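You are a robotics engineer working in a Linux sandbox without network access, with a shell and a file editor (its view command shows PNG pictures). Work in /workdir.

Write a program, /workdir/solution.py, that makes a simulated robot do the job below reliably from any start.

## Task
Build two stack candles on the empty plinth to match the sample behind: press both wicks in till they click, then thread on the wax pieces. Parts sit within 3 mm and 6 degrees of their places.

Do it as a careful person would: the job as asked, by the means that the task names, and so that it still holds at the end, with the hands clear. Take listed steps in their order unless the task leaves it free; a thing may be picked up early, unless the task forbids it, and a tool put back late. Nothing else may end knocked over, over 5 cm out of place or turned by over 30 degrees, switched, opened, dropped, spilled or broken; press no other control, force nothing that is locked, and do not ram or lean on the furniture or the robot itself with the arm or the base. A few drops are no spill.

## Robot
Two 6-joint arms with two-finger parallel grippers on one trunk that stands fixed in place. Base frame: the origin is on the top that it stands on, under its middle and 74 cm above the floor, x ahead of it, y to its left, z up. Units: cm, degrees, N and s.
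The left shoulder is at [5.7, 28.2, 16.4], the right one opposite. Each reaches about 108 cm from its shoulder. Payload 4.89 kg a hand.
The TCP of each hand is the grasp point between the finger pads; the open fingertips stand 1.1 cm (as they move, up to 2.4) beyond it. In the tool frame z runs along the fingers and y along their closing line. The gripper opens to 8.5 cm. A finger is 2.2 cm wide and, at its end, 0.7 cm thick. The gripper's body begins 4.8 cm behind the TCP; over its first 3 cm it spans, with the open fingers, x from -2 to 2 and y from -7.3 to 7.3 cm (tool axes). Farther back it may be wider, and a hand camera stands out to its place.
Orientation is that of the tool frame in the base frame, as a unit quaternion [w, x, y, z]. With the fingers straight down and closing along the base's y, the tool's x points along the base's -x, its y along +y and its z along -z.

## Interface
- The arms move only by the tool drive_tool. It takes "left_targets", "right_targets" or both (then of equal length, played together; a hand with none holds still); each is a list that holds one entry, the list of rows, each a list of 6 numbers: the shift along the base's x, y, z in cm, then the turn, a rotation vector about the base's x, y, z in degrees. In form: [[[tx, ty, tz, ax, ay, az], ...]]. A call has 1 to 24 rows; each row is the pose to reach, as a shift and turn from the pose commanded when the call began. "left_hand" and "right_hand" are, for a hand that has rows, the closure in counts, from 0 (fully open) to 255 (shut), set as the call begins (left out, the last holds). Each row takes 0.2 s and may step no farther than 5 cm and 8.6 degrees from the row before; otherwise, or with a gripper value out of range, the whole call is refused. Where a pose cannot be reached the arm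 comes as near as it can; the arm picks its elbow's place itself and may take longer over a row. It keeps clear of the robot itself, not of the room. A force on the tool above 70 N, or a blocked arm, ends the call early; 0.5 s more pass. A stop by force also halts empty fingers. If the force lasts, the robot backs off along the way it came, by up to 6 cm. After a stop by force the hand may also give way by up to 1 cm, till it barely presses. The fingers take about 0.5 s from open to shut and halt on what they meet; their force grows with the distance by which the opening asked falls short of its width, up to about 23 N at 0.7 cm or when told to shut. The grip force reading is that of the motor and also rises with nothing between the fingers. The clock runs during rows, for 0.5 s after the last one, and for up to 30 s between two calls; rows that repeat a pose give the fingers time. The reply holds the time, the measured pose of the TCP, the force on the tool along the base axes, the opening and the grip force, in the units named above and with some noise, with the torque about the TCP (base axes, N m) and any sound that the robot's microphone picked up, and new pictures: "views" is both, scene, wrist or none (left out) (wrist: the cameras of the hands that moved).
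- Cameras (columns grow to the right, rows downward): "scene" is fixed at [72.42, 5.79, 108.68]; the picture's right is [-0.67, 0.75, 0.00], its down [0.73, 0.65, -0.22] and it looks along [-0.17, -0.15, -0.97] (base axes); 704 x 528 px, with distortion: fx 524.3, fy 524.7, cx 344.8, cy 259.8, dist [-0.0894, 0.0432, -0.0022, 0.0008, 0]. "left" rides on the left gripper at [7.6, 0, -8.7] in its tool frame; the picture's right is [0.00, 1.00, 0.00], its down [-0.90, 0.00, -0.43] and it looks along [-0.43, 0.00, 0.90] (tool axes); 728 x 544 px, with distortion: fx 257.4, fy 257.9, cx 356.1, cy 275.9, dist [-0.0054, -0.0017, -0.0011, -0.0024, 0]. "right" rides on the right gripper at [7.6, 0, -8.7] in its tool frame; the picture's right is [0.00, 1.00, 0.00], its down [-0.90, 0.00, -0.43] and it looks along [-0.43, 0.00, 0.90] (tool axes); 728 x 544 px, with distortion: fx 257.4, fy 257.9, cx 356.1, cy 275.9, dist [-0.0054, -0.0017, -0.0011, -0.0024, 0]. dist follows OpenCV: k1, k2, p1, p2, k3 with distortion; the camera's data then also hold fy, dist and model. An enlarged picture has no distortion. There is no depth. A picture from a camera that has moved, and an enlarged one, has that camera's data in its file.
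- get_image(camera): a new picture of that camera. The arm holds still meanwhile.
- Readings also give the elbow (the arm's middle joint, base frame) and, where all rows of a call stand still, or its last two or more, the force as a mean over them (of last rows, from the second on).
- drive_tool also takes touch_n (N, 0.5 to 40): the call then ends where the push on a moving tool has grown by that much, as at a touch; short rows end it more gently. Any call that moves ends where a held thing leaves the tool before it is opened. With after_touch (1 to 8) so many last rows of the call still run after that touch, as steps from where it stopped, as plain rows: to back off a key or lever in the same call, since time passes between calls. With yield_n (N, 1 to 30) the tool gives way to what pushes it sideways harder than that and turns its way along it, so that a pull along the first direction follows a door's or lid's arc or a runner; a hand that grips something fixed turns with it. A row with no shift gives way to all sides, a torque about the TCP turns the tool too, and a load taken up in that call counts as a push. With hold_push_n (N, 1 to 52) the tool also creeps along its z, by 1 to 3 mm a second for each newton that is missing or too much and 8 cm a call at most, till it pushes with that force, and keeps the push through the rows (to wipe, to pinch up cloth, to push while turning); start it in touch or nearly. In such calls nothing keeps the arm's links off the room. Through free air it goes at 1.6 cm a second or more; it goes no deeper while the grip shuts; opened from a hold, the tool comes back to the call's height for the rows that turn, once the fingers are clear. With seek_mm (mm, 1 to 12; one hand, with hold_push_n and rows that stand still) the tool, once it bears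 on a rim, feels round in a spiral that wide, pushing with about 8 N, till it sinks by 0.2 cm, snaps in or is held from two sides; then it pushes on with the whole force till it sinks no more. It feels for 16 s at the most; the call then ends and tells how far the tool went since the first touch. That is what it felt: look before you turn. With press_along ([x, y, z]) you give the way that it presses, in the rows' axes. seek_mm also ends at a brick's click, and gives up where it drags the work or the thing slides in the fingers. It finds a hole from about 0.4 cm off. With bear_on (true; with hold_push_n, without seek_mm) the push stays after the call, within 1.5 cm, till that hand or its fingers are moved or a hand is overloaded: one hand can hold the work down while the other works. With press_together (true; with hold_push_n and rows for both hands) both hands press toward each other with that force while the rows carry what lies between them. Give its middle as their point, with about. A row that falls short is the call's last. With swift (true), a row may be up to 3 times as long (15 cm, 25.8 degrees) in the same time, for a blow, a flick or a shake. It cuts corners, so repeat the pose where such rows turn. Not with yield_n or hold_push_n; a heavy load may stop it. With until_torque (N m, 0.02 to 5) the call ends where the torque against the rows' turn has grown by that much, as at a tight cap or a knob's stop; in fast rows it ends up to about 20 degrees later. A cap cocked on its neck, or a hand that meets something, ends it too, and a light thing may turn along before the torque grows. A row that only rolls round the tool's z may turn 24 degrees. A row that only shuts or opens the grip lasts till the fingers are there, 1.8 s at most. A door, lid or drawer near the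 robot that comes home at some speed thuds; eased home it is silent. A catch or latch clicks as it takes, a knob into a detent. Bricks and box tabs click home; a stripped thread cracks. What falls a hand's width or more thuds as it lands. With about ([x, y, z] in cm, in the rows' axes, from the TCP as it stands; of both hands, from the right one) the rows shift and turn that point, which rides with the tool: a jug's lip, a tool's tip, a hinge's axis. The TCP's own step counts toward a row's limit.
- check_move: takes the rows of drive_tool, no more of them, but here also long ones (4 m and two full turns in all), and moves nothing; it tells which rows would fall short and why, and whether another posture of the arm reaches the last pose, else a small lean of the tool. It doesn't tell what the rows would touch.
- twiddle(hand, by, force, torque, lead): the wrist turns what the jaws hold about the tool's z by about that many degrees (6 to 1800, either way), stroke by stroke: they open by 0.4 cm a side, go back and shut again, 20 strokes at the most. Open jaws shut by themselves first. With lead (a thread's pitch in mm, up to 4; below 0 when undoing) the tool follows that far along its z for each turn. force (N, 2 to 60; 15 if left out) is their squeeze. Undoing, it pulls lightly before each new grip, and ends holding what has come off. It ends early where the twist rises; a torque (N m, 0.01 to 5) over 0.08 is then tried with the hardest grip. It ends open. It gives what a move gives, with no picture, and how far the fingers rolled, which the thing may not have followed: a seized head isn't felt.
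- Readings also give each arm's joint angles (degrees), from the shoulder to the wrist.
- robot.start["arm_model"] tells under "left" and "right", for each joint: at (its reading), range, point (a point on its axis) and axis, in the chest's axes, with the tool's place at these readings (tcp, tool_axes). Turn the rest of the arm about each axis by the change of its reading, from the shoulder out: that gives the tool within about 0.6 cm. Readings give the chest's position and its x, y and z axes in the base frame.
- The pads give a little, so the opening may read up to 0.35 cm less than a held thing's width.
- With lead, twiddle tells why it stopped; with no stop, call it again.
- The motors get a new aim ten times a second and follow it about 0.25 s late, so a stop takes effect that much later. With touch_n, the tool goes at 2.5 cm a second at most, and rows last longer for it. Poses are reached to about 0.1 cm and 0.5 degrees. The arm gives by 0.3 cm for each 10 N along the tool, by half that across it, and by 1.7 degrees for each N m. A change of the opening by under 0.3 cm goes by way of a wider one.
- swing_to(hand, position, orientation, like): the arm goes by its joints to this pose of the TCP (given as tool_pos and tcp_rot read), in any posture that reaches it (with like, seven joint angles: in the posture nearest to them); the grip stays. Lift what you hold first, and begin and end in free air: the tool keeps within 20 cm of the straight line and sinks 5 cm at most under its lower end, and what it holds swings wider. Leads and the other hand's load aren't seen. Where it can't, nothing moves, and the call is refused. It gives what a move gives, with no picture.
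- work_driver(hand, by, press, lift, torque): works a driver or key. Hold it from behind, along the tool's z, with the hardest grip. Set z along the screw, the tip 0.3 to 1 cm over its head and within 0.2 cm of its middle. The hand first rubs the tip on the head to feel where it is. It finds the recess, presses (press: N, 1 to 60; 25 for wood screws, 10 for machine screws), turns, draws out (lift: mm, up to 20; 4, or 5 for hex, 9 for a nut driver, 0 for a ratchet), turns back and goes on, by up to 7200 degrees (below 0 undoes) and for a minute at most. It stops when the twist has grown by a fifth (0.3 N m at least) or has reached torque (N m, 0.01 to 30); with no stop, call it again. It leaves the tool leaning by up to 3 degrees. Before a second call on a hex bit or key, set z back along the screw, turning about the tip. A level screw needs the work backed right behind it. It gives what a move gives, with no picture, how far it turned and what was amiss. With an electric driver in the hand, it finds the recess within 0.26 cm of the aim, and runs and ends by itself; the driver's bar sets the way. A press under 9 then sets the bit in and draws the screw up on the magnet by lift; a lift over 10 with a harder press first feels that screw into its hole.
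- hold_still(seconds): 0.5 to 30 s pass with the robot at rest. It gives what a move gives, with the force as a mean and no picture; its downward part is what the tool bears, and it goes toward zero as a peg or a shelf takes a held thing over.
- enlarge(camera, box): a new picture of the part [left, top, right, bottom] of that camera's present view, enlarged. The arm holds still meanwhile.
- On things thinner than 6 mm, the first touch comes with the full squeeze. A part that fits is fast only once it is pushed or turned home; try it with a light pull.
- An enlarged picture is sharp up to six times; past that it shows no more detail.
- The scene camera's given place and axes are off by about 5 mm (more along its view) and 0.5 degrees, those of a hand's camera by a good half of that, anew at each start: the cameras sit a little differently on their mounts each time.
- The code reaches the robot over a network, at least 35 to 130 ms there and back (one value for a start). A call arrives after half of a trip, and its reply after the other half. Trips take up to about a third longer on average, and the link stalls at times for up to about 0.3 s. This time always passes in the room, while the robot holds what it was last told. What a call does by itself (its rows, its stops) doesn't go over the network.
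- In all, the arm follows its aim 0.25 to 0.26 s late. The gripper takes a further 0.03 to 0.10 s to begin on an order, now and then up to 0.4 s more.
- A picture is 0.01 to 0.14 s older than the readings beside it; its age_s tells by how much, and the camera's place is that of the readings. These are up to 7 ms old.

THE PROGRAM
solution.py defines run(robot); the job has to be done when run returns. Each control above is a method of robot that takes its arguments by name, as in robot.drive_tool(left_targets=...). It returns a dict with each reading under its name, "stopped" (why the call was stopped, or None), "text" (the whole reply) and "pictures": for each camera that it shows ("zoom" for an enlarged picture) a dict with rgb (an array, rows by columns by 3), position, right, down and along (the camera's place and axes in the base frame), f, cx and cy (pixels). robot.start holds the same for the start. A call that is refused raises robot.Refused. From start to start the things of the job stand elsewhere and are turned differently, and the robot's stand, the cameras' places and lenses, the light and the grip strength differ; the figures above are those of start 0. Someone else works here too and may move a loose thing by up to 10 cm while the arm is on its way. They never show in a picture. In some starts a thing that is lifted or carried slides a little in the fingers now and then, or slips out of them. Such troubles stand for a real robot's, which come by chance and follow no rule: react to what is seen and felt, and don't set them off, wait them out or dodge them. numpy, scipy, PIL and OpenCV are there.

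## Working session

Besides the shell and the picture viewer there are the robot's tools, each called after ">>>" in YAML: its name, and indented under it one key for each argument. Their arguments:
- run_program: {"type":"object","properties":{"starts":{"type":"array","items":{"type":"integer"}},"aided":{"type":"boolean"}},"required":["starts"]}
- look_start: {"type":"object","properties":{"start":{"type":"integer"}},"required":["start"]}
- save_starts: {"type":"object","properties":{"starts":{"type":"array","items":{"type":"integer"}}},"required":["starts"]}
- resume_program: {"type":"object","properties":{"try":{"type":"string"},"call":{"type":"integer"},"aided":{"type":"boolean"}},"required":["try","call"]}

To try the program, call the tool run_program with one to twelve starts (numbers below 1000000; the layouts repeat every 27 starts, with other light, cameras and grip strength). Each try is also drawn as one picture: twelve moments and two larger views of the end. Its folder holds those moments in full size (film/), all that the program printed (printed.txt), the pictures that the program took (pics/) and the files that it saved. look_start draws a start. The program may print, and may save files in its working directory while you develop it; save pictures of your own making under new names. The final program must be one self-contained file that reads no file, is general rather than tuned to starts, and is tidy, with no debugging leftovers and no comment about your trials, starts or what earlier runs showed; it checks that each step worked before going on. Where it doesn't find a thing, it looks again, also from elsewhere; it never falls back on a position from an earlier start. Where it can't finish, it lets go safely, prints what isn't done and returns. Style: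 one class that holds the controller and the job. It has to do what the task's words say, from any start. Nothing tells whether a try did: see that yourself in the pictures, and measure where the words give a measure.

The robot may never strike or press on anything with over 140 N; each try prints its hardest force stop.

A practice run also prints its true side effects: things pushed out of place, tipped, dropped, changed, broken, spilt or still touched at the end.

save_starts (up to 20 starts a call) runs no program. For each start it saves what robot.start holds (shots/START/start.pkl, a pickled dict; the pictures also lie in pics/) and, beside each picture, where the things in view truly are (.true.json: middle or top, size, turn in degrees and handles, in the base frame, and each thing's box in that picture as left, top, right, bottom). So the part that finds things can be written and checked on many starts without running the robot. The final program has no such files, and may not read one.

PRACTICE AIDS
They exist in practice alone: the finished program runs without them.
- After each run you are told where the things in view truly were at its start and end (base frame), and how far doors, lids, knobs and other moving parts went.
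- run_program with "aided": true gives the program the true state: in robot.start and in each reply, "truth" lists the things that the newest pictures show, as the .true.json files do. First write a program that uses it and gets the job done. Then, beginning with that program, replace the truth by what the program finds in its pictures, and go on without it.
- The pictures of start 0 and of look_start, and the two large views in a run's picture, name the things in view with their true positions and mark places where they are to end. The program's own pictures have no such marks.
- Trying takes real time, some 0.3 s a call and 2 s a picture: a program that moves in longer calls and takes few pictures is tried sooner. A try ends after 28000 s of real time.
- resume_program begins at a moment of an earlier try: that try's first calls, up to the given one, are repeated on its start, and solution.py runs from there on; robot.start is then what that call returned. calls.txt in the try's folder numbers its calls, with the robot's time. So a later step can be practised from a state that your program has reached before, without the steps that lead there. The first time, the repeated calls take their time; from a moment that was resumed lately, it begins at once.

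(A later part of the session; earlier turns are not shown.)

```bash
cd /workdir; cat src/0_head.py src/1_init.py src/2_vision.py
```

```text
"""Build two stack candles like the sample: click both wicks into the plinth, then thread on the wax.

Every part is gripped with the hand tilted and its camera on top. The wick then passes in
front of the camera, and a piece can be guided all the way down to its seat.
A hand's pose is (x, y, z, heading, tilt). Units: cm, degrees, N.
"""
import re
from types import SimpleNamespace

import cv2
import numpy as np
from scipy.optimize import least_squares, linear_sum_assignment
from scipy.spatial.transform import Rotation

# The sample's two candles from the foot up.
CANDLES = (
    ("green disc", "pink ball", "yellow spindle", "purple drum", "orange cone", "cream dome"),
    ("orange drum", "pink spindle", "blue disc", "green cone", "yellow ball", "purple dome"),
)
# Outlines as (radius, height) from the foot up; for the wick, its stud and flange.
PROFILES = {
    "disc": ((2.42, 0), (2.73, 0.35), (2.73, 1.25), (2.42, 1.6)),
    "ball": ((1.23, 0), (1.72, 0.5), (2.01, 1.1), (2.1, 1.7), (2.01, 2.3), (1.72, 2.9), (1.23, 3.4)),
    "spindle": ((1.15, 0), (2.52, 0.78), (2.52, 1.62), (1.15, 2.4)),
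    "drum": ((1.68, 0), (1.81, 0.25), (1.81, 2.55), (1.68, 2.8)),
    "cone": ((2.1, 0), (2.21, 0.1), (2.21, 0.85), (1.1, 2.8)),
    "dome": ((1.48, 0), (1.58, 0.1), (1.58, 0.9), (1.45, 1.4), (1.05, 1.8), (0.55, 2.0)),
    "wick": ((1.0, 0), (1.87, 0.8), (1.87, 1.7)),
}
ONE_WAY_UP = ("cone", "dome", "wick")
WICK_LENGTH, ROD_RADIUS, STUD_LENGTH = 18.1, 0.165, 0.8
MOUTH_RADIUS = 0.55
TOP_RIMS = {"cone": (0.28, 1.1), "dome": (0.28,)}  # the radii of the edges on tops that have no such mouth
WICK_LEANS = (41, 96)  # at which a toppled wick comes to rest
PLINTH = (10.0, 4.5, 2.0)  # half length, half width, height
SOCKET_OFFSET, SOCKET_RADIUS, SOCKET_BEVEL = 5.0, 1.03, 0.14
SAMPLE_STAND = (11.5, 5.5, 5.0)
SEAT, WICK_TOP = 2.9, 19.3  # heights of a clicked wick's flange and tip
# Colours as log(red / green) and log(blue / green), less those of the table.
TONES = {
    "table": (0.0, 0.0), "grey": (-0.16, 0.21), "cream": (-0.11, 0.08), "pink": (0.33, 0.31),
    "orange": (0.35, -0.38), "yellow": (0.05, -0.62), "green": (-0.45, -0.09),
    "blue": (-0.44, 0.49), "purple": (0.06, 0.61),
}
LABELS = {name: number for number, name in enumerate(TONES)}

SIDES = {"left": 1, "right": -1}
UP = np.array([0.0, 0.0, 1.0])
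RIGHT_SHOULDER = np.array([6.0, -42.0, 16.4])  # on the axis of the arm's base
UPPER_ARM, FOREARM = 42.5, 39.2
# The arms' bases and the post between them, as prisms: centre, half size, rounding.
ROBOT_STAND = (((6, 42, 0), (8, 8, 12), 8), ((6, -42, 0), (8, 8, 12), 8),
               ((0, 0, 0), (6.5, 6.5, 13), 6.5), ((-9, 0, 0), (8, 4, 90), 3))
WALL_GAP = 12.0
TILT = 50.0  # of the hand that holds a part upright
SEATING_TILTS = (47.0, 62.0)  # less, and the camera meets the wick; more, and the hand meets the plinth
TABLE_TILTS = (-40.0, 62.0)  # at which hand and camera stay clear of the table
PAD_HALF_WIDTH = 1.1
LIFT, STAND_OFF, CRUISE = 6.0, 8.0, 22.5
RUN_UP = np.array([(1, 1, 0.6), (0, 0, 0.6), (0, 0, 0.3), (0, 0, 0)])
YIELD = 4.0
DETOUR = ((-12, -12, 3, -30, -25), (12, 12, 28, 30, 8))  # the range of a winding route's offsets
CAMERA, CAMERA_VIEW = np.array([7.6, 0, -8.7]), np.array([-0.43, 0, 0.9])  # in the tool frame
# Poses of the left hand; those of the right hand are their mirror images.
SURVEY = ((49, 28.6, 39.6, 180, 22), (49.9, 16.5, 37.9, 225, 45))
PARKED = (48, 30, 55, 180, 10)
WORK_SPOT = np.array([48.0, 0, 0])  # both hands reach it easily
SEARCH_POINTS = np.array([(35, 0, 0), (40, 35, 0), (40, -35, 0), (55, 0, 0), (15, 0, 0)], float)
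CLOSE_UP = [236, 212, 476, 392]  # the part of a hand's picture round the finger pads


def unit(vector):
    return vector / np.maximum(np.linalg.norm(vector, axis=-1, keepdims=True), 1e-9)


def level(heading):
    """The level unit vector of a heading."""
    angle = np.radians(heading)
    return np.stack([np.cos(angle), np.sin(angle), np.zeros_like(angle)], -1)


def heading_of(vector):
    return np.degrees(np.arctan2(vector[1], vector[0]))


def angle_between(heading, other):
    return abs((heading - other + 180) % 360 - 180)


def other_hand(hand):
    return "left" if hand == "right" else "right"


def mirrored(pose, hand):
    """A pose of the left hand, for either hand."""
    return np.array(pose, float) * [1, SIDES[hand], 1, SIDES[hand], 1] + [0, 0, 0, 360 * (hand == "right"), 0]


def raised(pose, height):
    return pose + [0, 0, height, 0, 0]


def merit_of(room):
    """What room to spare is worth: the first centimetre much, the fourth little."""
    return -4 * np.exp(-room)


def tool_axes(poses):
    """The tool's axes, as columns, at one pose or many."""
    ahead, tilt = level(poses[..., 3]), np.radians(poses[..., 4:])
    x = np.cos(tilt) * ahead + np.sin(tilt) * UP
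    z = np.sin(tilt) * ahead - np.cos(tilt) * UP
    return np.stack([x, np.cross(z, x), z], -1)


def drawn_back(pose):
    return pose - np.r_[STAND_OFF * tool_axes(pose)[:, 2], 0, 0]


def leaning(heading, lean):
    """The axes of an upright thing after it has leant over toward a heading."""
    return Rotation.from_rotvec(level(heading + 90) * lean, degrees=True).as_matrix()


def lean_of(axes):
    return np.degrees(np.arccos(np.clip(axes[2, 2], -1, 1)))


def fingertip(opening):
    """How far the fingertips stand beyond the TCP."""
    return np.sqrt(5.7 ** 2 - (opening / 2 - 0.5) ** 2) - 3.19


def circle(count):
    return level(np.arange(count) * 360 / count)


def grid(x_range, y_range):
    """Points on the table, half a centimetre apart."""
    return np.stack(np.meshgrid(np.arange(*x_range, 0.5), np.arange(*y_range, 0.5), 0.0, indexing="ij"), -1)[:, :, 0]


def prism_gap(local, half, rounding):
    """Distance of points from a box whose upright edges are rounded; below zero inside it."""
    beyond = np.abs(local) - half
    x, y = beyond[..., 0] + rounding, beyond[..., 1] + rounding
    side = np.hypot(x.clip(0), y.clip(0)) - rounding
    return np.hypot(side.clip(0), beyond[..., 2].clip(0)) + np.maximum(side, beyond[..., 2]).clip(None, 0)


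TABLE = grid((-20, 100), (-80, 80))


class CandleBuilder:
    """Sees the parts with the hand cameras, moves the arms among them and builds the candles."""

    def __init__(self, robot):
        self.robot = robot
        self.readings = dict(robot.start)
        self.aims = {hand: self.tool(hand) for hand in SIDES}
        self.table_tone = {}
        self.mounts = {hand: np.zeros(6) for hand in SIDES}
        self.candles = [[self.part("yellow wick"), *map(self.part, names)] for names in CANDLES]
        self.parts = self.candles[0] + self.candles[1]
        self.plinth = self.stand = None
        self.sample_parts = []
        self.load = None
        self.chance = np.random.default_rng(0)
        self.free_spots = []
        self.clicked = [False, False]
        self.number = 0  # of the candle being worked on

    @staticmethod
    def part(name):
        """A wax piece or a wick. Its origin is the middle of its foot, its z axis runs along the bore or rod."""
        colour, shape = name.split()
        radii, heights = np.transpose(PROFILES[shape])
        return SimpleNamespace(
            name="wick" if shape == "wick" else name, colour=colour, shape=shape, radius=radii.max(), height=heights[-1],
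            waist=heights[radii == radii.max()].mean(), origin=None, axes=np.eye(3), placed=False)

    def ask(self, control, **arguments):
        """Call a control and keep its readings. A wick snaps as it clicks home and pops as it comes loose."""
        try:
            reply = getattr(self.robot, control)(**arguments)
        except self.robot.Refused as refusal:
            raise RuntimeError(f"the robot refused a call: {refusal}") from None
        self.readings.update(reply)
        for sound in re.findall("snap|click|pop", str(reply.get("heard"))):
            self.clicked[self.number] = sound != "pop"
        return reply

    def tool(self, hand):
        """The measured position and axes of a hand's tool."""
        w, x, y, z = self.readings[f"{hand}_tcp_rot"]
        return np.array(self.readings[f"{hand}_tool_pos"], float), Rotation.from_quat([x, y, z, w]).as_matrix()

    def pose(self, hand):
        position, axes = self.tool(hand)
        heading = heading_of(axes[:, 1]) + 90
        return np.r_[position, heading, np.degrees(np.arctan2(axes[:, 2] @ level(heading), -axes[2, 2]))]

    def opening(self, hand):
        return self.readings[f"{hand}_grip_width"]

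    # ---- Pictures ----

    def photo(self, hand, box=None):
        """A new view from a hand's camera, whole or enlarged."""
        if box is None:
            return self.view(hand, self.ask("get_image", camera=hand)["pictures"][hand])
        return self.view(hand, self.ask("enlarge", camera=hand, box=box)["pictures"]["zoom"])

    def view(self, hand, picture):
        """A picture without distortion, with its camera and the colour label of each pixel."""
        rgb = np.asarray(picture["rgb"], np.float32)
        focal = np.array([picture["f"], picture.get("fy", picture["f"])], float)
        centre = np.array([picture["cx"], picture["cy"]], float)
        if picture.get("dist") is not None:
            matrix = np.array([[focal[0], 0, centre[0]], [0, focal[1], centre[1]], [0, 0, 1]])
            maps = cv2.initUndistortRectifyMap(
                matrix, np.array(picture["dist"], float), None, matrix, rgb.shape[1::-1], cv2.CV_32FC1)
            rgb = cv2.remap(rgb, *maps, cv2.INTER_CUBIC, borderMode=cv2.BORDER_REPLICATE).clip(0, 255)
        red, green, blue = cv2.split(np.log(cv2.GaussianBlur(rgb, (3, 3), 0.6) + 3))
        thin = cv2.morphologyEx(blue, cv2.MORPH_TOPHAT, np.ones((7, 7)))
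        red, blue, light = red - green, blue - green, (red + green + blue) / 3
        if hand not in self.table_tone:
            brown = (abs(red - 0.19) < 0.15) & (abs(blue + 0.25) < 0.16) & (abs(light - 4.5) < 0.6)
            if not brown.any():
                raise RuntimeError("the table is not in sight")
            self.table_tone[hand] = np.median(red[brown]), np.median(blue[brown])
        red, blue = red - self.table_tone[hand][0], blue - self.table_tone[hand][1]
        label = np.argmin([(red - r) ** 2 + (blue - b) ** 2 for r, b in TONES.values()], 0).astype(np.uint8)
        table = light[label == LABELS["table"]]
        light -= np.median(table) if table.size > 5000 else 4.5
        label[(label == LABELS["cream"]) & (light < -0.2)] = LABELS["grey"]
        view = SimpleNamespace(
            hand=hand, rgb=rgb, label=label, light=light, focal=focal, centre=centre, tool=self.tool(hand),
            streaks=cv2.dilate((thin * (label <= LABELS["cream"]) / 0.25).clip(0, 1), np.ones((3, 3))),
            given=(np.array(picture["position"], float),
                   np.array([picture[axis] for axis in ("right", "down", "along")], float)))
        self.mount(view)
        spheres = self.hand_spheres(hand)
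        spheres = spheres[spheres[:, 2] > -8]
        view.free = self.blot(view, np.ones_like(light), view.tool[0] + spheres[:, :3] @ view.tool[1].T, spheres[:, 3])
        return view

    def mount(self, view):
        """Put the view's camera where the calibration says that it truly sits."""
        shift, turn = self.mounts[view.hand].reshape(2, 3) @ view.tool[1].T
        view.origin = view.given[0] + shift
        view.axes = view.given[1] @ Rotation.from_rotvec(turn).as_matrix().T

    @staticmethod
    def project(view, points):
        """Pixels of points, and how many pixels a centimetre takes there."""
        local = (points - view.origin) @ view.axes.T
        depth = np.maximum(local[..., 2:], 0.5)
        return local[..., :2] / depth * view.focal + view.centre, view.focal[0] / depth[..., 0]

    @staticmethod
    def sample(image, pixels):
        """An image's values at a 2D array of pixels; zero outside it."""
        return cv2.remap(image, pixels.clip(-9, 9999).astype(np.float32), None, cv2.INTER_LINEAR)

    def blot(self, view, image, centres, radii):
        """Clear an image where spheres show in it."""
        for centre, radius in zip(centres, radii):
            pixel, scale = self.project(view, centre)
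            if view.focal[0] / scale > 2 * radius:
                cv2.circle(image, tuple(pixel.astype(int)), int(1.15 * radius * scale) + 1, 0, -1)
        return image

    # ---- Fitting models to pictures ----

    @staticmethod
    def model(points=(), colour=None, holes=(), rod=()):
        """What shows of a thing: a coloured convex body, holes (centre, radius, facing), a rod."""
        return SimpleNamespace(points=np.array(points), colour=colour, holes=holes, rod=np.array(rod))

    def model_of(self, part):
        points = np.concatenate([radius * circle(48) + height * UP for radius, height in PROFILES[part.shape]])
        if part.shape == "wick":
            return self.model(points, part.colour, rod=np.linspace(3, WICK_LENGTH - 1, 24))
        top = TOP_RIMS.get(part.shape, (MOUTH_RADIUS,))
        return self.model(points, part.colour, [(0 * UP, MOUTH_RADIUS, -1)] + [(part.height * UP, rim, 1) for rim in top])

    def features(self, view, model, origin, axes):
        """Points on the edges of a model as a view would show it, with their normals in the picture."""
        if len(model.points):
            points = origin + model.points @ axes.T
            pixels = self.project(view, points)[0]
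            hull = cv2.convexHull(pixels.astype(np.float32), returnPoints=False)[:, 0]
            hull = np.r_[hull, hull[0]]
            sides = np.diff(pixels[hull], axis=0)
            run = np.r_[0, np.cumsum(np.linalg.norm(sides, axis=1))]
            stops = (np.arange(48) + 0.5) / 48 * run[-1]
            normals = unit(sides[np.searchsorted(run, stops).clip(1) - 1]) @ [[0, -1], [1, 0]]
            yield "outline", np.stack([np.interp(stops, run, row) for row in points[hull].T], 1), normals
        for centre, radius, facing in model.holes:
            centre = origin + axes @ centre
            if facing * unit(view.origin - centre) @ axes[:, 2] > 0.4:
                points = centre + radius * circle(24) @ axes.T
                pixels, scale = self.project(view, points)
                along = unit(np.roll(pixels, -1, 0) - np.roll(pixels, 1, 0))
                if radius * scale[0] > 2.5:
                    yield "hole", points, -facing * along @ [[0, -1], [1, 0]]
        if len(model.rod):
            points = origin + model.rod[:, None] * axes[:, 2]
            along = unit(self.project(view, points + 0.1 * axes[:, 2])[0] - self.project(view, points)[0])
            yield "rod", points, along @ [[0, -1], [1, 0]]

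    def edges(self, view, kind, colour, points, normals, reach):
        """For each point, how many pixels along its normal the edge truly lies, and if there is one."""
        pixels, scale = self.project(view, points)
        span = int(2 * min(reach * np.median(scale), 60)) + 4
        half_rod = np.clip(np.round(2 * ROD_RADIUS * scale), 2, 40).astype(int) if kind == "rod" else 0
        pad = int(np.max(half_rod)) + 5
        steps = np.arange(-span - pad, span + pad + 1) / 2
        line = pixels[:, None] + normals[:, None] * steps[:, None]
        rgb = cv2.GaussianBlur(self.sample(view.rgb, line), (5, 1), 1.0)
        slope = np.gradient(rgb, axis=1) * 2
        strength = np.linalg.norm(slope, axis=2)
        rows, middle = np.arange(len(points))[:, None], np.arange(pad, pad + 2 * span + 1)
        label = cv2.remap(view.label, line.clip(-9, 9999).astype(np.float32), None, cv2.INTER_NEAREST)
        if kind == "outline":
            own = cv2.blur((label == LABELS[colour]).astype(np.float32), (3, 1))
            strength, gate = strength[:, middle], own[:, middle - 4] * (1.1 - own[:, middle + 4])
        elif kind == "hole":
            strength = np.maximum(slope.mean(2), -0.5 * slope.mean(2))[:, middle] * 4
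            gate = np.ones_like(strength)
        else:
            strength = np.sqrt(strength[rows, middle - half_rod[:, None]] * strength[rows, middle + half_rod[:, None]])
            gate = (label[:, middle] <= LABELS["cream"]) * (rgb[:, middle, 2] > 70) * 1.0
        score = strength * cv2.dilate(gate, np.ones((1, 3)))
        best = score[:, 1:-1].argmax(1)[:, None] + 1
        before, peak, after = (strength[rows, best + step][:, 0] for step in (-1, 0, 1))
        fine = np.clip((after - before) / np.maximum(2 * (2 * peak - before - after), 1e-6), -1, 1)
        return (best[:, 0] + fine - span) / 2, score[rows, best][:, 0] > 4

    def fit(self, model, origin, axes, views, shift, turn=0.0, reach=(0.6, 0.3, 0.15, 0.1), frame=np.eye(3)):
        """Move a model till its edges lie on those in the views.

        shift and turn tell how far off the given pose may be, along and about the frame's axes.
        The result holds the pose, and for each kind of edge the share that was matched.
        """
        slack = np.maximum(np.r_[np.broadcast_to(shift, 3), np.radians(np.broadcast_to(turn, 3))], 1e-5)
        frame = np.kron(np.eye(2), frame)
        prior = frame / slack ** 2 @ frame.T
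        pivot = model.points.mean(0) if len(model.points) else np.zeros(3)
        moved, shares = np.zeros(6), {}
        for distance in reach:
            rows, gaps, weights, sizes, kinds = [], [], [], [], []
            middle = origin + axes @ pivot
            for view in views:
                for kind, points, normals in self.features(view, model, origin, axes):
                    pixels, scale = self.project(view, points)
                    seen = self.sample(view.free, pixels[None])[0] > 0.9
                    if seen.sum() < 8:
                        continue
                    points, normals, pixels, scale = points[seen], normals[seen], pixels[seen], scale[seen]
                    gap, found = self.edges(view, kind, model.colour, points, normals, distance)
                    skew = ((pixels - view.centre) / view.focal * normals).sum(1)
                    pull = np.c_[normals, -skew] @ view.axes * scale[:, None]
                    rows.append(np.c_[pull, np.cross(points - middle, pull)])
                    gaps.append(gap)
                    weights.append(found)
                    sizes.append(scale)
                    kinds += [kind] * len(gap)
            if not rows:
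                break
            rows, gaps, found, scale = map(np.concatenate, (rows, gaps, weights, sizes))
            noise, step = 0.4 + 0.02 * scale, np.zeros(6)
            for tolerance in (noise + distance * scale, noise + 0.4 * distance * scale, noise + 0.2 * distance * scale):
                weight = found / (1 + ((gaps - rows @ step) / tolerance) ** 2) ** 2 / (2 * noise) ** 2
                step = np.linalg.solve(rows.T * weight @ rows + prior, rows.T * weight @ gaps - prior @ moved)
            moved += step
            axes = Rotation.from_rotvec(step[3:]).as_matrix() @ axes
            origin = middle + step[:3] - axes @ pivot
            match = found * np.exp(-((gaps - rows @ step) / (0.6 + 0.05 * scale)) ** 2)
            shares = {kind: match[np.array(kinds) == kind].sum() / (kinds.count(kind) + 4) for kind in set(kinds)}
        return SimpleNamespace(origin=origin, axes=axes, **{"outline": 0.0, "hole": 0.0, "rod": 0.0, **shares})
```

```bash
cd /workdir; cat src/3_find.py src/4_arm.py
```

```text
    # ---- Finding things ----

    def overhead(self, views, images, height):
        """The mean of the views' images on a level plane, as a map of the table."""
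        total, count = 0, 0.5
        for view, image in zip(views, images):
            pixels = self.project(view, TABLE + height * UP)[0]
            total = total + self.sample(np.float32(image) * view.free, pixels)
            count = count + self.sample(view.free, pixels)
        return total / count

    @staticmethod
    def best_placing(maps, masks_of):
        """Where, and how turned, a pattern of masks matches maps of the table best."""
        best = (-np.inf,)
        for heading in np.arange(0.0, 360, 5):
            axes = Rotation.from_euler("z", heading, degrees=True).as_matrix()
            masks = masks_of(grid((-13, 13.1), (-13, 13.1)) @ axes)
            score = sum(cv2.filter2D(chart, -1, np.float32(mask / mask.sum())) for chart, mask in zip(maps, masks))
            if score.max() > best[0]:
                best = score.max(), TABLE.reshape(-1, 3)[score.argmax()], axes
        return best

    def find_sample(self, views):
        """Note where the sample stands, if it is on the table."""
        candles = [list(map(self.part, names)) for names in CANDLES]
        maps = []
        for pieces in candles:
            heights = SAMPLE_STAND[2] + SEAT + np.cumsum([0] + [piece.height for piece in pieces])
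            for piece, height in zip(pieces, heights):
                piece.origin = height * UP
            maps.append(sum(self.overhead(views, [view.label == LABELS[piece.colour] for view in views],
                                          piece.origin[2]) for piece in pieces) / 12)
        places = np.outer([-1, 1], [SOCKET_OFFSET, 0, 0])
        score, origin, axes = self.best_placing(
            maps, lambda local: [np.linalg.norm(local - place, axis=-1) < 1.6 for place in places])
        if score > 0.25:
            self.stand = SimpleNamespace(origin=origin, axes=axes)
            self.sample_parts = []
            for pieces, place in zip(candles, places):
                wick = self.part("yellow wick")
                wick.origin = (SAMPLE_STAND[2] + SEAT - wick.height) * UP
                for part in [wick, *pieces]:
                    part.origin = part.origin + origin + axes @ place
                    self.sample_parts.append(part)
        return score

    def find_plinth(self, views):
        """Find the plinth, with its first socket on the side of the sample's first candle."""
        images = [(view.label == LABELS["grey"]) * np.sign(-0.1 - view.light) - (view.label == LABELS["table"])
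                  for view in views]
        dark = self.overhead(views, images, PLINTH[2] / 2)
        if self.stand:
            dark[prism_gap((TABLE - self.stand.origin) @ self.stand.axes, SAMPLE_STAND, 0) <= 0] = -0.5

        def masks_of(local):
            gap = prism_gap(local, PLINTH, 1.0)
            return gap < -0.3, abs(gap - 1.7) < 1

        score, origin, axes = self.best_placing([dark, -0.5 * dark], masks_of)
        corners = circle(24) + np.sign(level(np.arange(24) * 15 + 1.0)) * (np.array(PLINTH) - 1)
        holes = [(np.array([side * SOCKET_OFFSET, 0, PLINTH[2] - SOCKET_BEVEL]), SOCKET_RADIUS, 1)
                 for side, candle in zip((-1, 1), self.candles) if not candle[0].placed]
        model = self.model(np.r_[corners, corners + PLINTH[2] * UP], "grey", holes)
        plinth = self.fit(model, origin, axes, views, (1, 1, 0), (0, 0, 5), reach=(1, 0.6, 0.3, 0.15))
        plinth.score = score
        if score < 0.4 or plinth.outline < 0.2:
            return False
        before = self.plinth or self.stand
        if plinth.axes[:, 0] @ (before.axes[:, 0] if before else [0, 1, 0]) < 0:
            plinth.axes = plinth.axes * [-1, -1, 1]
        self.plinth = plinth
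        for number, candle in enumerate(self.candles):
            for part in candle:
                if part.placed:
                    part.origin = self.socket(number) + part.origin[2] * UP
        return True

    def socket(self, number):
        """The point on the table under a socket."""
        return self.plinth.origin + (2 * number - 1) * SOCKET_OFFSET * self.plinth.axes[:, 0]

    def ground(self, point):
        """The height of what a part at this place would rest on."""
        local = (point * [1, 1, 0] - self.plinth.origin) @ self.plinth.axes
        return PLINTH[2] * (prism_gap(local, PLINTH, 1.0) < 0)

    def known_parts(self, but=()):
        return [part for part in self.parts + self.sample_parts
                if part.origin is not None and not any(part is other for other in but)]

    def spots(self, parts, views):
        """Places on the table that show the colour of these parts and that no other part accounts for."""
        others = [other for other in self.known_parts(parts) if other.colour == parts[0].colour]
        centres = [other.origin + other.axes[:, 2] * other.height / 2 for other in others]
        images = [self.blot(view, np.float32(view.label == LABELS[parts[0].colour]), centres,
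                            [other.radius + 0.2 for other in others]) for view in views]
        chart = self.overhead(views, images, 1.3) ** 2
        chart = cv2.GaussianBlur(chart, (0, 0), 2) - cv2.GaussianBlur(chart, (0, 0), 8)
        table = cv2.blur(self.overhead(views, [view.label == LABELS["table"] for view in views], 0), (25, 25))
        peaks = (chart == cv2.dilate(chart, np.ones((9, 9)))) & (chart > 0.04) & (table > 0.1)
        return TABLE[peaks][np.argsort(-chart[peaks])[:len(parts) + 4]]

    def calibrate(self, views):
        """Find how the cameras sit on their mounts, so that all sightings of each piece agree."""
        sightings = []
        for colour in dict.fromkeys(part.colour for part in self.parts):
            parts = [part for part in self.parts if part.colour == colour and part.shape != "wick"]
            for spot in self.spots(parts, views):
                fits = [[self.fit(self.model_of(part), spot, np.eye(3), [view], (1, 1, 0)) for view in views]
                        for part in parts]
                best = np.argmax([sum(fit.outline for fit in row) for row in fits])
                height, mark = parts[best].height / 2, len(sightings)
                for view, fit in zip(views, fits[best]):
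                    if fit.outline > 0.55:
                        ray = unit((fit.origin + height * UP - view.origin) @ view.axes.T @ view.given[1])
                        sightings.append((view.hand == "left", mark, height, view.given[0], ray, view.tool[1]))
        if len(sightings) < 8:
            return
        left, mark, height, origin, ray, tool = map(np.array, zip(*sightings))
        mark = np.unique(mark, return_inverse=True)[1]
        weight = ray[:, 2] ** 2 / (0.015 + 0.001 * (origin[:, 2] - height))

        def misfit(mounts):
            own = np.where(left[:, None], mounts[:6], mounts[6:])
            start = origin + np.einsum("nij,nj->ni", tool, own[:, :3])
            way = ray + np.cross(np.einsum("nij,nj->ni", tool, own[:, 3:]), ray)
            spots = (start + way * ((height - start[:, 2]) / way[:, 2])[:, None]).T[:2]
            means = [np.bincount(mark, row * weight ** 2) / np.bincount(mark, weight ** 2) for row in spots]
            errors = (spots - np.array(means)[:, mark]) * weight
            return np.r_[errors.ravel(), mounts / np.tile(np.repeat([0.25, 0.005], 3), 2)]

        mounts = least_squares(misfit, np.zeros(12), loss="soft_l1", x_scale="jac").x
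        self.mounts = {"left": mounts[:6], "right": mounts[6:]}
        for view in views:
            self.mount(view)

    def resting(self, part, spot, views, tumbled):
        """The pose in which a part that rests at a spot fits the views best, with its score."""
        model = self.model_of(part)

        def laid(heading, lean):
            axes = leaning(heading, lean)
            height = self.ground(spot) - (model.points @ axes[2]).min()
            return (spot - axes[:, 2] * part.height / 2) * [1, 1, 0] + height * UP, axes

        poses = []
        if tumbled and part.shape == "wick":
            poses = [laid(heading, lean) for heading in np.arange(0.0, 360, 1.5) for lean in WICK_LEANS]
            rods = np.array([origin + model.rod[:, None] * axes[:, 2] for origin, axes in poses])
            streaks = sum(self.sample(view.streaks, self.project(view, rods)[0]).mean(1) for view in views)
            poses = [poses[streaks.argmax()]]
        elif tumbled:
            leans = (30, 60, 90, 120, 170) if part.shape in ONE_WAY_UP else (30, 60, 90)
            poses = [laid(heading, lean) for heading in np.arange(0.0, 360, 45) for lean in leans]
        fits = [self.fit(model, *laid(0.0, 0), views, (1.5, 1.5, 0), reach=(1.2, 0.8, 0.5, 0.3, 0.15, 0.1))]
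        fits += [self.fit(model, origin, axes, views, (1, 1, 0.1), 15) for origin, axes in poses]
        for fit in fits:
            if part.shape == "wick":
                fit.score = min(fit.outline + 0.15, fit.rod + 0.1)
            else:
                fit.score = max(fit.outline, (fit.outline + fit.hole) / 2)
            if part.shape not in ONE_WAY_UP and lean_of(fit.axes) > 90:
                fit.origin, fit.axes = fit.origin + part.height * fit.axes[:, 2], fit.axes * [1, -1, -1]
        return max(fits, key=lambda fit: fit.score + 0.1 * fit.hole + 0.08 * (fit is fits[0]))

    def find_parts(self, parts, views, tumbled=False):
        """Note where these parts are, and return those that the views don't show."""
        missing = []
        for colour in dict.fromkeys(part.colour for part in parts):
            alike = [part for part in parts if part.colour == colour]
            spots = self.spots(alike, views)
            fits = [[self.resting(part, spot, views, tumbled) for spot in spots] for part in alike]
            scores = np.array([[fit.score for fit in row] + [0.4] * len(alike) for row in fits])
            for part, row, choice in zip(alike, fits, linear_sum_assignment(-scores)[1]):
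                if choice < len(row):
                    part.origin, part.axes, part.fit = row[choice].origin, row[choice].axes, row[choice]
                else:
                    missing.append(part)
        return missing

    # ---- The arms among the things ----

    def hand_spheres(self, hand, opening=None):
        """The gripper and its camera as spheres in the tool frame: x, y, z, radius and the room to keep round it."""
        opening = self.opening(hand) if opening is None else opening
        half, tip = opening / 2, fingertip(opening)
        finger = [(x, half + 0.35, tip - back, 0.6, 0.1) for x in (-0.6, 0.6) for back in (0.5, 1.4, 2.3, 3.2)]
        finger += [(0, half + 1.3, tip - 4.0, 1.1, 0.2), (0, half + 2.4, tip - 5.1, 1.3, 0.2),
                   (0, half / 2 + 4.1, tip / 2 - 6.8, 1.5, 0.3), (0, 5.6, -8.5, 1.8, 0.3), (0, 1.6, -6.9, 2.1, 0.3)]
        finger += [(x, y, z, 1.0, 0.2) for x in (-1.1, 1.1)
                   for y, z in np.linspace((half + 0.8, tip - 4.6), (1.3, -7.7), 4)[:3]]
        body = [(0, 0, z, 4.0, 0.8) for z in (-11, -14, -17, -20.5)]
        body += [(-4, 0, -10.4, 2.6, 0.5), (7.9, 0, -10.1, 2.2, 0.5), (5, 0, -13, 2.2, 0.5)]
        return np.r_[finger, np.multiply(finger, [1, -1, 1, 1, 1]), body]

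    @staticmethod
    def arm_spheres(hand, poses):
        """Centres and radii of spheres along the arm at each pose, and the degrees left to a joint's limit."""
        mirror = np.array([1, -SIDES[hand], 1])
        axes = tool_axes(poses)
        x, z = axes[..., 0] * mirror, axes[..., 2] * mirror
        wrist = poses[:, :3] * mirror - 24.2 * z
        away = np.linalg.norm((wrist - RIGHT_SHOULDER)[:, :2], axis=1)
        pan = heading_of((wrist - RIGHT_SHOULDER).T) - np.degrees(np.arcsin(np.minimum(13.4 / away, 1)))
        out, across = level(pan), level(pan + 90)
        link = unit(np.cross(across, z))
        forearm_end = wrist + 10 * link - 13.4 * across
        reach, rise = ((forearm_end - RIGHT_SHOULDER) * out).sum(1), forearm_end[:, 2] - RIGHT_SHOULDER[2]
        bend = np.arccos(np.clip((reach ** 2 + rise ** 2 - UPPER_ARM ** 2 - FOREARM ** 2) / (2 * UPPER_ARM * FOREARM), -1, 1))
        lift = np.arctan2(reach, rise) - np.arctan2(FOREARM * np.sin(bend), UPPER_ARM + FOREARM * np.cos(bend))
        flex = np.degrees(lift + bend - np.arctan2(link[:, 2], -(link * out).sum(1)))
        roll = np.degrees(np.arctan2((np.cross(link, x) * z).sum(1), (link * x).sum(1)))
        slack = np.min([150 - abs(pan), 4 * (away - 19), 85 - abs(np.degrees(lift)), np.degrees(bend) - 18,
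                        155 - np.degrees(bend), flex + 55, 260 - flex, 166 - abs(roll)], 0)
        shoulder = np.broadcast_to(RIGHT_SHOULDER, wrist.shape)
        elbow = shoulder + UPPER_ARM * (np.sin(lift)[:, None] * out + np.cos(lift)[:, None] * UP)
        limbs = ((shoulder, shoulder + 14.5 * across, 4, 6.5), (shoulder + 13.8 * across, elbow + 13.8 * across, 8, 5.0),
                 (elbow + 14.5 * across, elbow, 3, 6.5), (elbow, forearm_end, 8, 4.4),
                 (forearm_end, wrist + 10 * link, 3, 4.5), (wrist + 11 * link, wrist, 3, 4.5))
        centres = np.concatenate([np.linspace(start, end, count, axis=1) for start, end, count, _ in limbs], 1)
        return centres * mirror, np.concatenate([[radius] * count for *_, count, radius in limbs]), slack

    def prisms(self, but=()):
        """All that stands on the table, as prisms: centres, axes, half sizes and roundings."""
        prisms = [(np.array(centre), np.eye(3), half, rounding) for centre, half, rounding in ROBOT_STAND]
        if self.plinth and not any(other is self.plinth for other in but):
            prisms.append((self.plinth.origin, self.plinth.axes, PLINTH, 1.0))
        if self.stand:
            prisms.append((self.stand.origin, self.stand.axes, np.add(SAMPLE_STAND, [0, 0, PLINTH[2]]), 0.0))
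        for part in self.known_parts(but):
            bodies = [(part.radius, part.height)] + [(0.4, WICK_LENGTH)] * (part.shape == "wick")
            prisms += [(part.origin + part.axes[:, 2] * height / 2, part.axes, (radius, radius, height / 2), radius)
                       for radius, height in bodies]
        return [np.array(column, np.float32) for column in zip(*prisms)]

    def room(self, hand, poses, opening=None, but=(), load=None):
        """How many centimetres each sphere of the arm has to spare at each pose; below zero where it can't be.

        The other arm is taken to be parked. The things in but are left out.
        load is a part in the hand, with its pose in the tool frame.
        """
        own = self.hand_spheres(hand, opening)
        hand_count = len(own)
        if load:
            own = np.r_[own, self.load_spheres(load)]
        held = poses[:, None, :3] + own[:, :3] @ tool_axes(poses).transpose(0, 2, 1)
        arm, arm_radii, slack = self.arm_spheres(hand, poses)
        centres = np.float32(np.concatenate([held, arm], 1))
        radii = np.r_[own[:, 3] + own[:, 4], arm_radii + 1.0]
        middles, axes, halves, roundings = self.prisms(but)
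        local = (centres @ np.hstack(axes)).reshape(*centres.shape[:2], -1, 3) - np.einsum("pi,pij->pj", middles, axes)
        gaps = prism_gap(local, halves, roundings)
        own_base = list(SIDES).index(hand)
        gaps[:, len(own):len(own) + 12, own_base] = np.inf
        gaps = gaps.min(2)
        bulky = np.r_[np.flatnonzero(own[:hand_count, 3] > 1.7), len(own):centres.shape[1]]
        gaps[:, bulky] = np.minimum(gaps[:, bulky], centres[:, bulky, 2] + 1)
        # A wall may stand a little beyond the table, which is only known to reach as far as the things on it.
        span = [49, -49] + [spot[1] for spot in self.free_spots + [part.origin for part in self.known_parts()]]
        inside = centres[..., 1] - min(span), max(span) - centres[..., 1], centres[..., 0] + 8
        gaps = np.minimum(gaps, np.min(inside, 0) + WALL_GAP)
        parked = mirrored(PARKED, other_hand(hand))
        other_arm, other_radii, _ = self.arm_spheres(other_hand(hand), parked[None])
        other_grip = parked[:3] - np.outer([3, 12], tool_axes(parked)[:, 2])
        apart = np.linalg.norm(centres[:, bulky, None] - np.r_[other_arm[0], other_grip], axis=3)
        gaps[:, bulky] = np.minimum(gaps[:, bulky], (apart - np.r_[other_radii + 1, 9, 11]).min(2))
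        apart = np.linalg.norm(held[:, :, None] - arm[:, None, :22], axis=3) - arm_radii[:22]
        gaps[:, :len(own)] = np.minimum(gaps[:, :len(own)], apart.min(2))
        return np.c_[gaps - radii, slack / 5]

    @staticmethod
    def load_spheres(load):
        part = load.part
        spheres = [(*(part.radius - 0.9) * way + height * UP, 0.95, 0.2)
                   for way in circle(6) for height in (0.8, part.height - 0.8)]
        if part.shape == "wick":
            spheres += [(0, 0, height, 0.7, 0.5) for height in np.arange(3, WICK_LENGTH, 1.5)]
        spheres = np.array(spheres)
        return np.c_[load.origin + spheres[:, :3] @ load.axes.T, spheres[:, 3:]]

    @staticmethod
    def steps(waypoints, length=2.0, angle=4.0):
        """Poses along straight lines through waypoints."""
        poses = [waypoints[0]]
        for start, end in zip(waypoints, waypoints[1:]):
            size = max(np.linalg.norm((end - start)[:3]) / length, np.linalg.norm((end - start)[3:]) / angle)
            poses += list(np.linspace(start, end, int(size) + 2)[1:])
        return np.array(poses)

    def route(self, hand, start, goal, opening=None, load=None):
        """The waypoints of a short way with room to spare, or None."""
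        plain, winding = [], []
        for laps in (-1, 0, 1):
            end = goal + [0, 0, 0, 360 * (laps + np.round((start[3] - goal[3]) / 360)), 0]
            for height in (0, 12, 18, 24, 30, 38, 46):
                first, last = (raised(pose, max(0, height - pose[2])) for pose in (start, end))
                plain.append([start, first, last, end])
                if height > 20:
                    for y in (0, 15, 30):
                        middle = np.array([45, SIDES[hand] * y, height, (start[3] + end[3]) / 2, 20])
                        plain.append([start, first, middle, last, end])
                    plain.append([start, first, np.r_[first[:4], 10], np.r_[last[:4], 10], last, end])
            for _ in range(400):
                first, middle, last = np.linspace(start, end, 3) + self.chance.uniform(*DETOUR, (3, 5))
                winding.append([start, first, middle, last, end])
        least = np.minimum(self.room(hand, np.array([start, goal]), opening, load=load).min(0) - 0.2, 0)
        best, best_cost = None, np.inf
        for routes in (plain, winding):
            for poses, waypoints in sorted(zip(map(self.steps, routes), routes), key=lambda pair: len(pair[0])):
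                if len(poses) < best_cost and self.arm_spheres(hand, poses)[2].min() > 5 * least[-1]:
                    room = self.room(hand, poses, opening, load=load)
                    cost = len(poses) + (np.maximum(3 - room.min(1), 0) ** 2).sum() + 3 * (poses[:, 2] < CRUISE).sum()
                    if cost < best_cost and (room > least).all():
                        best, best_cost = waypoints, cost
            if best:
                break
        return best
```

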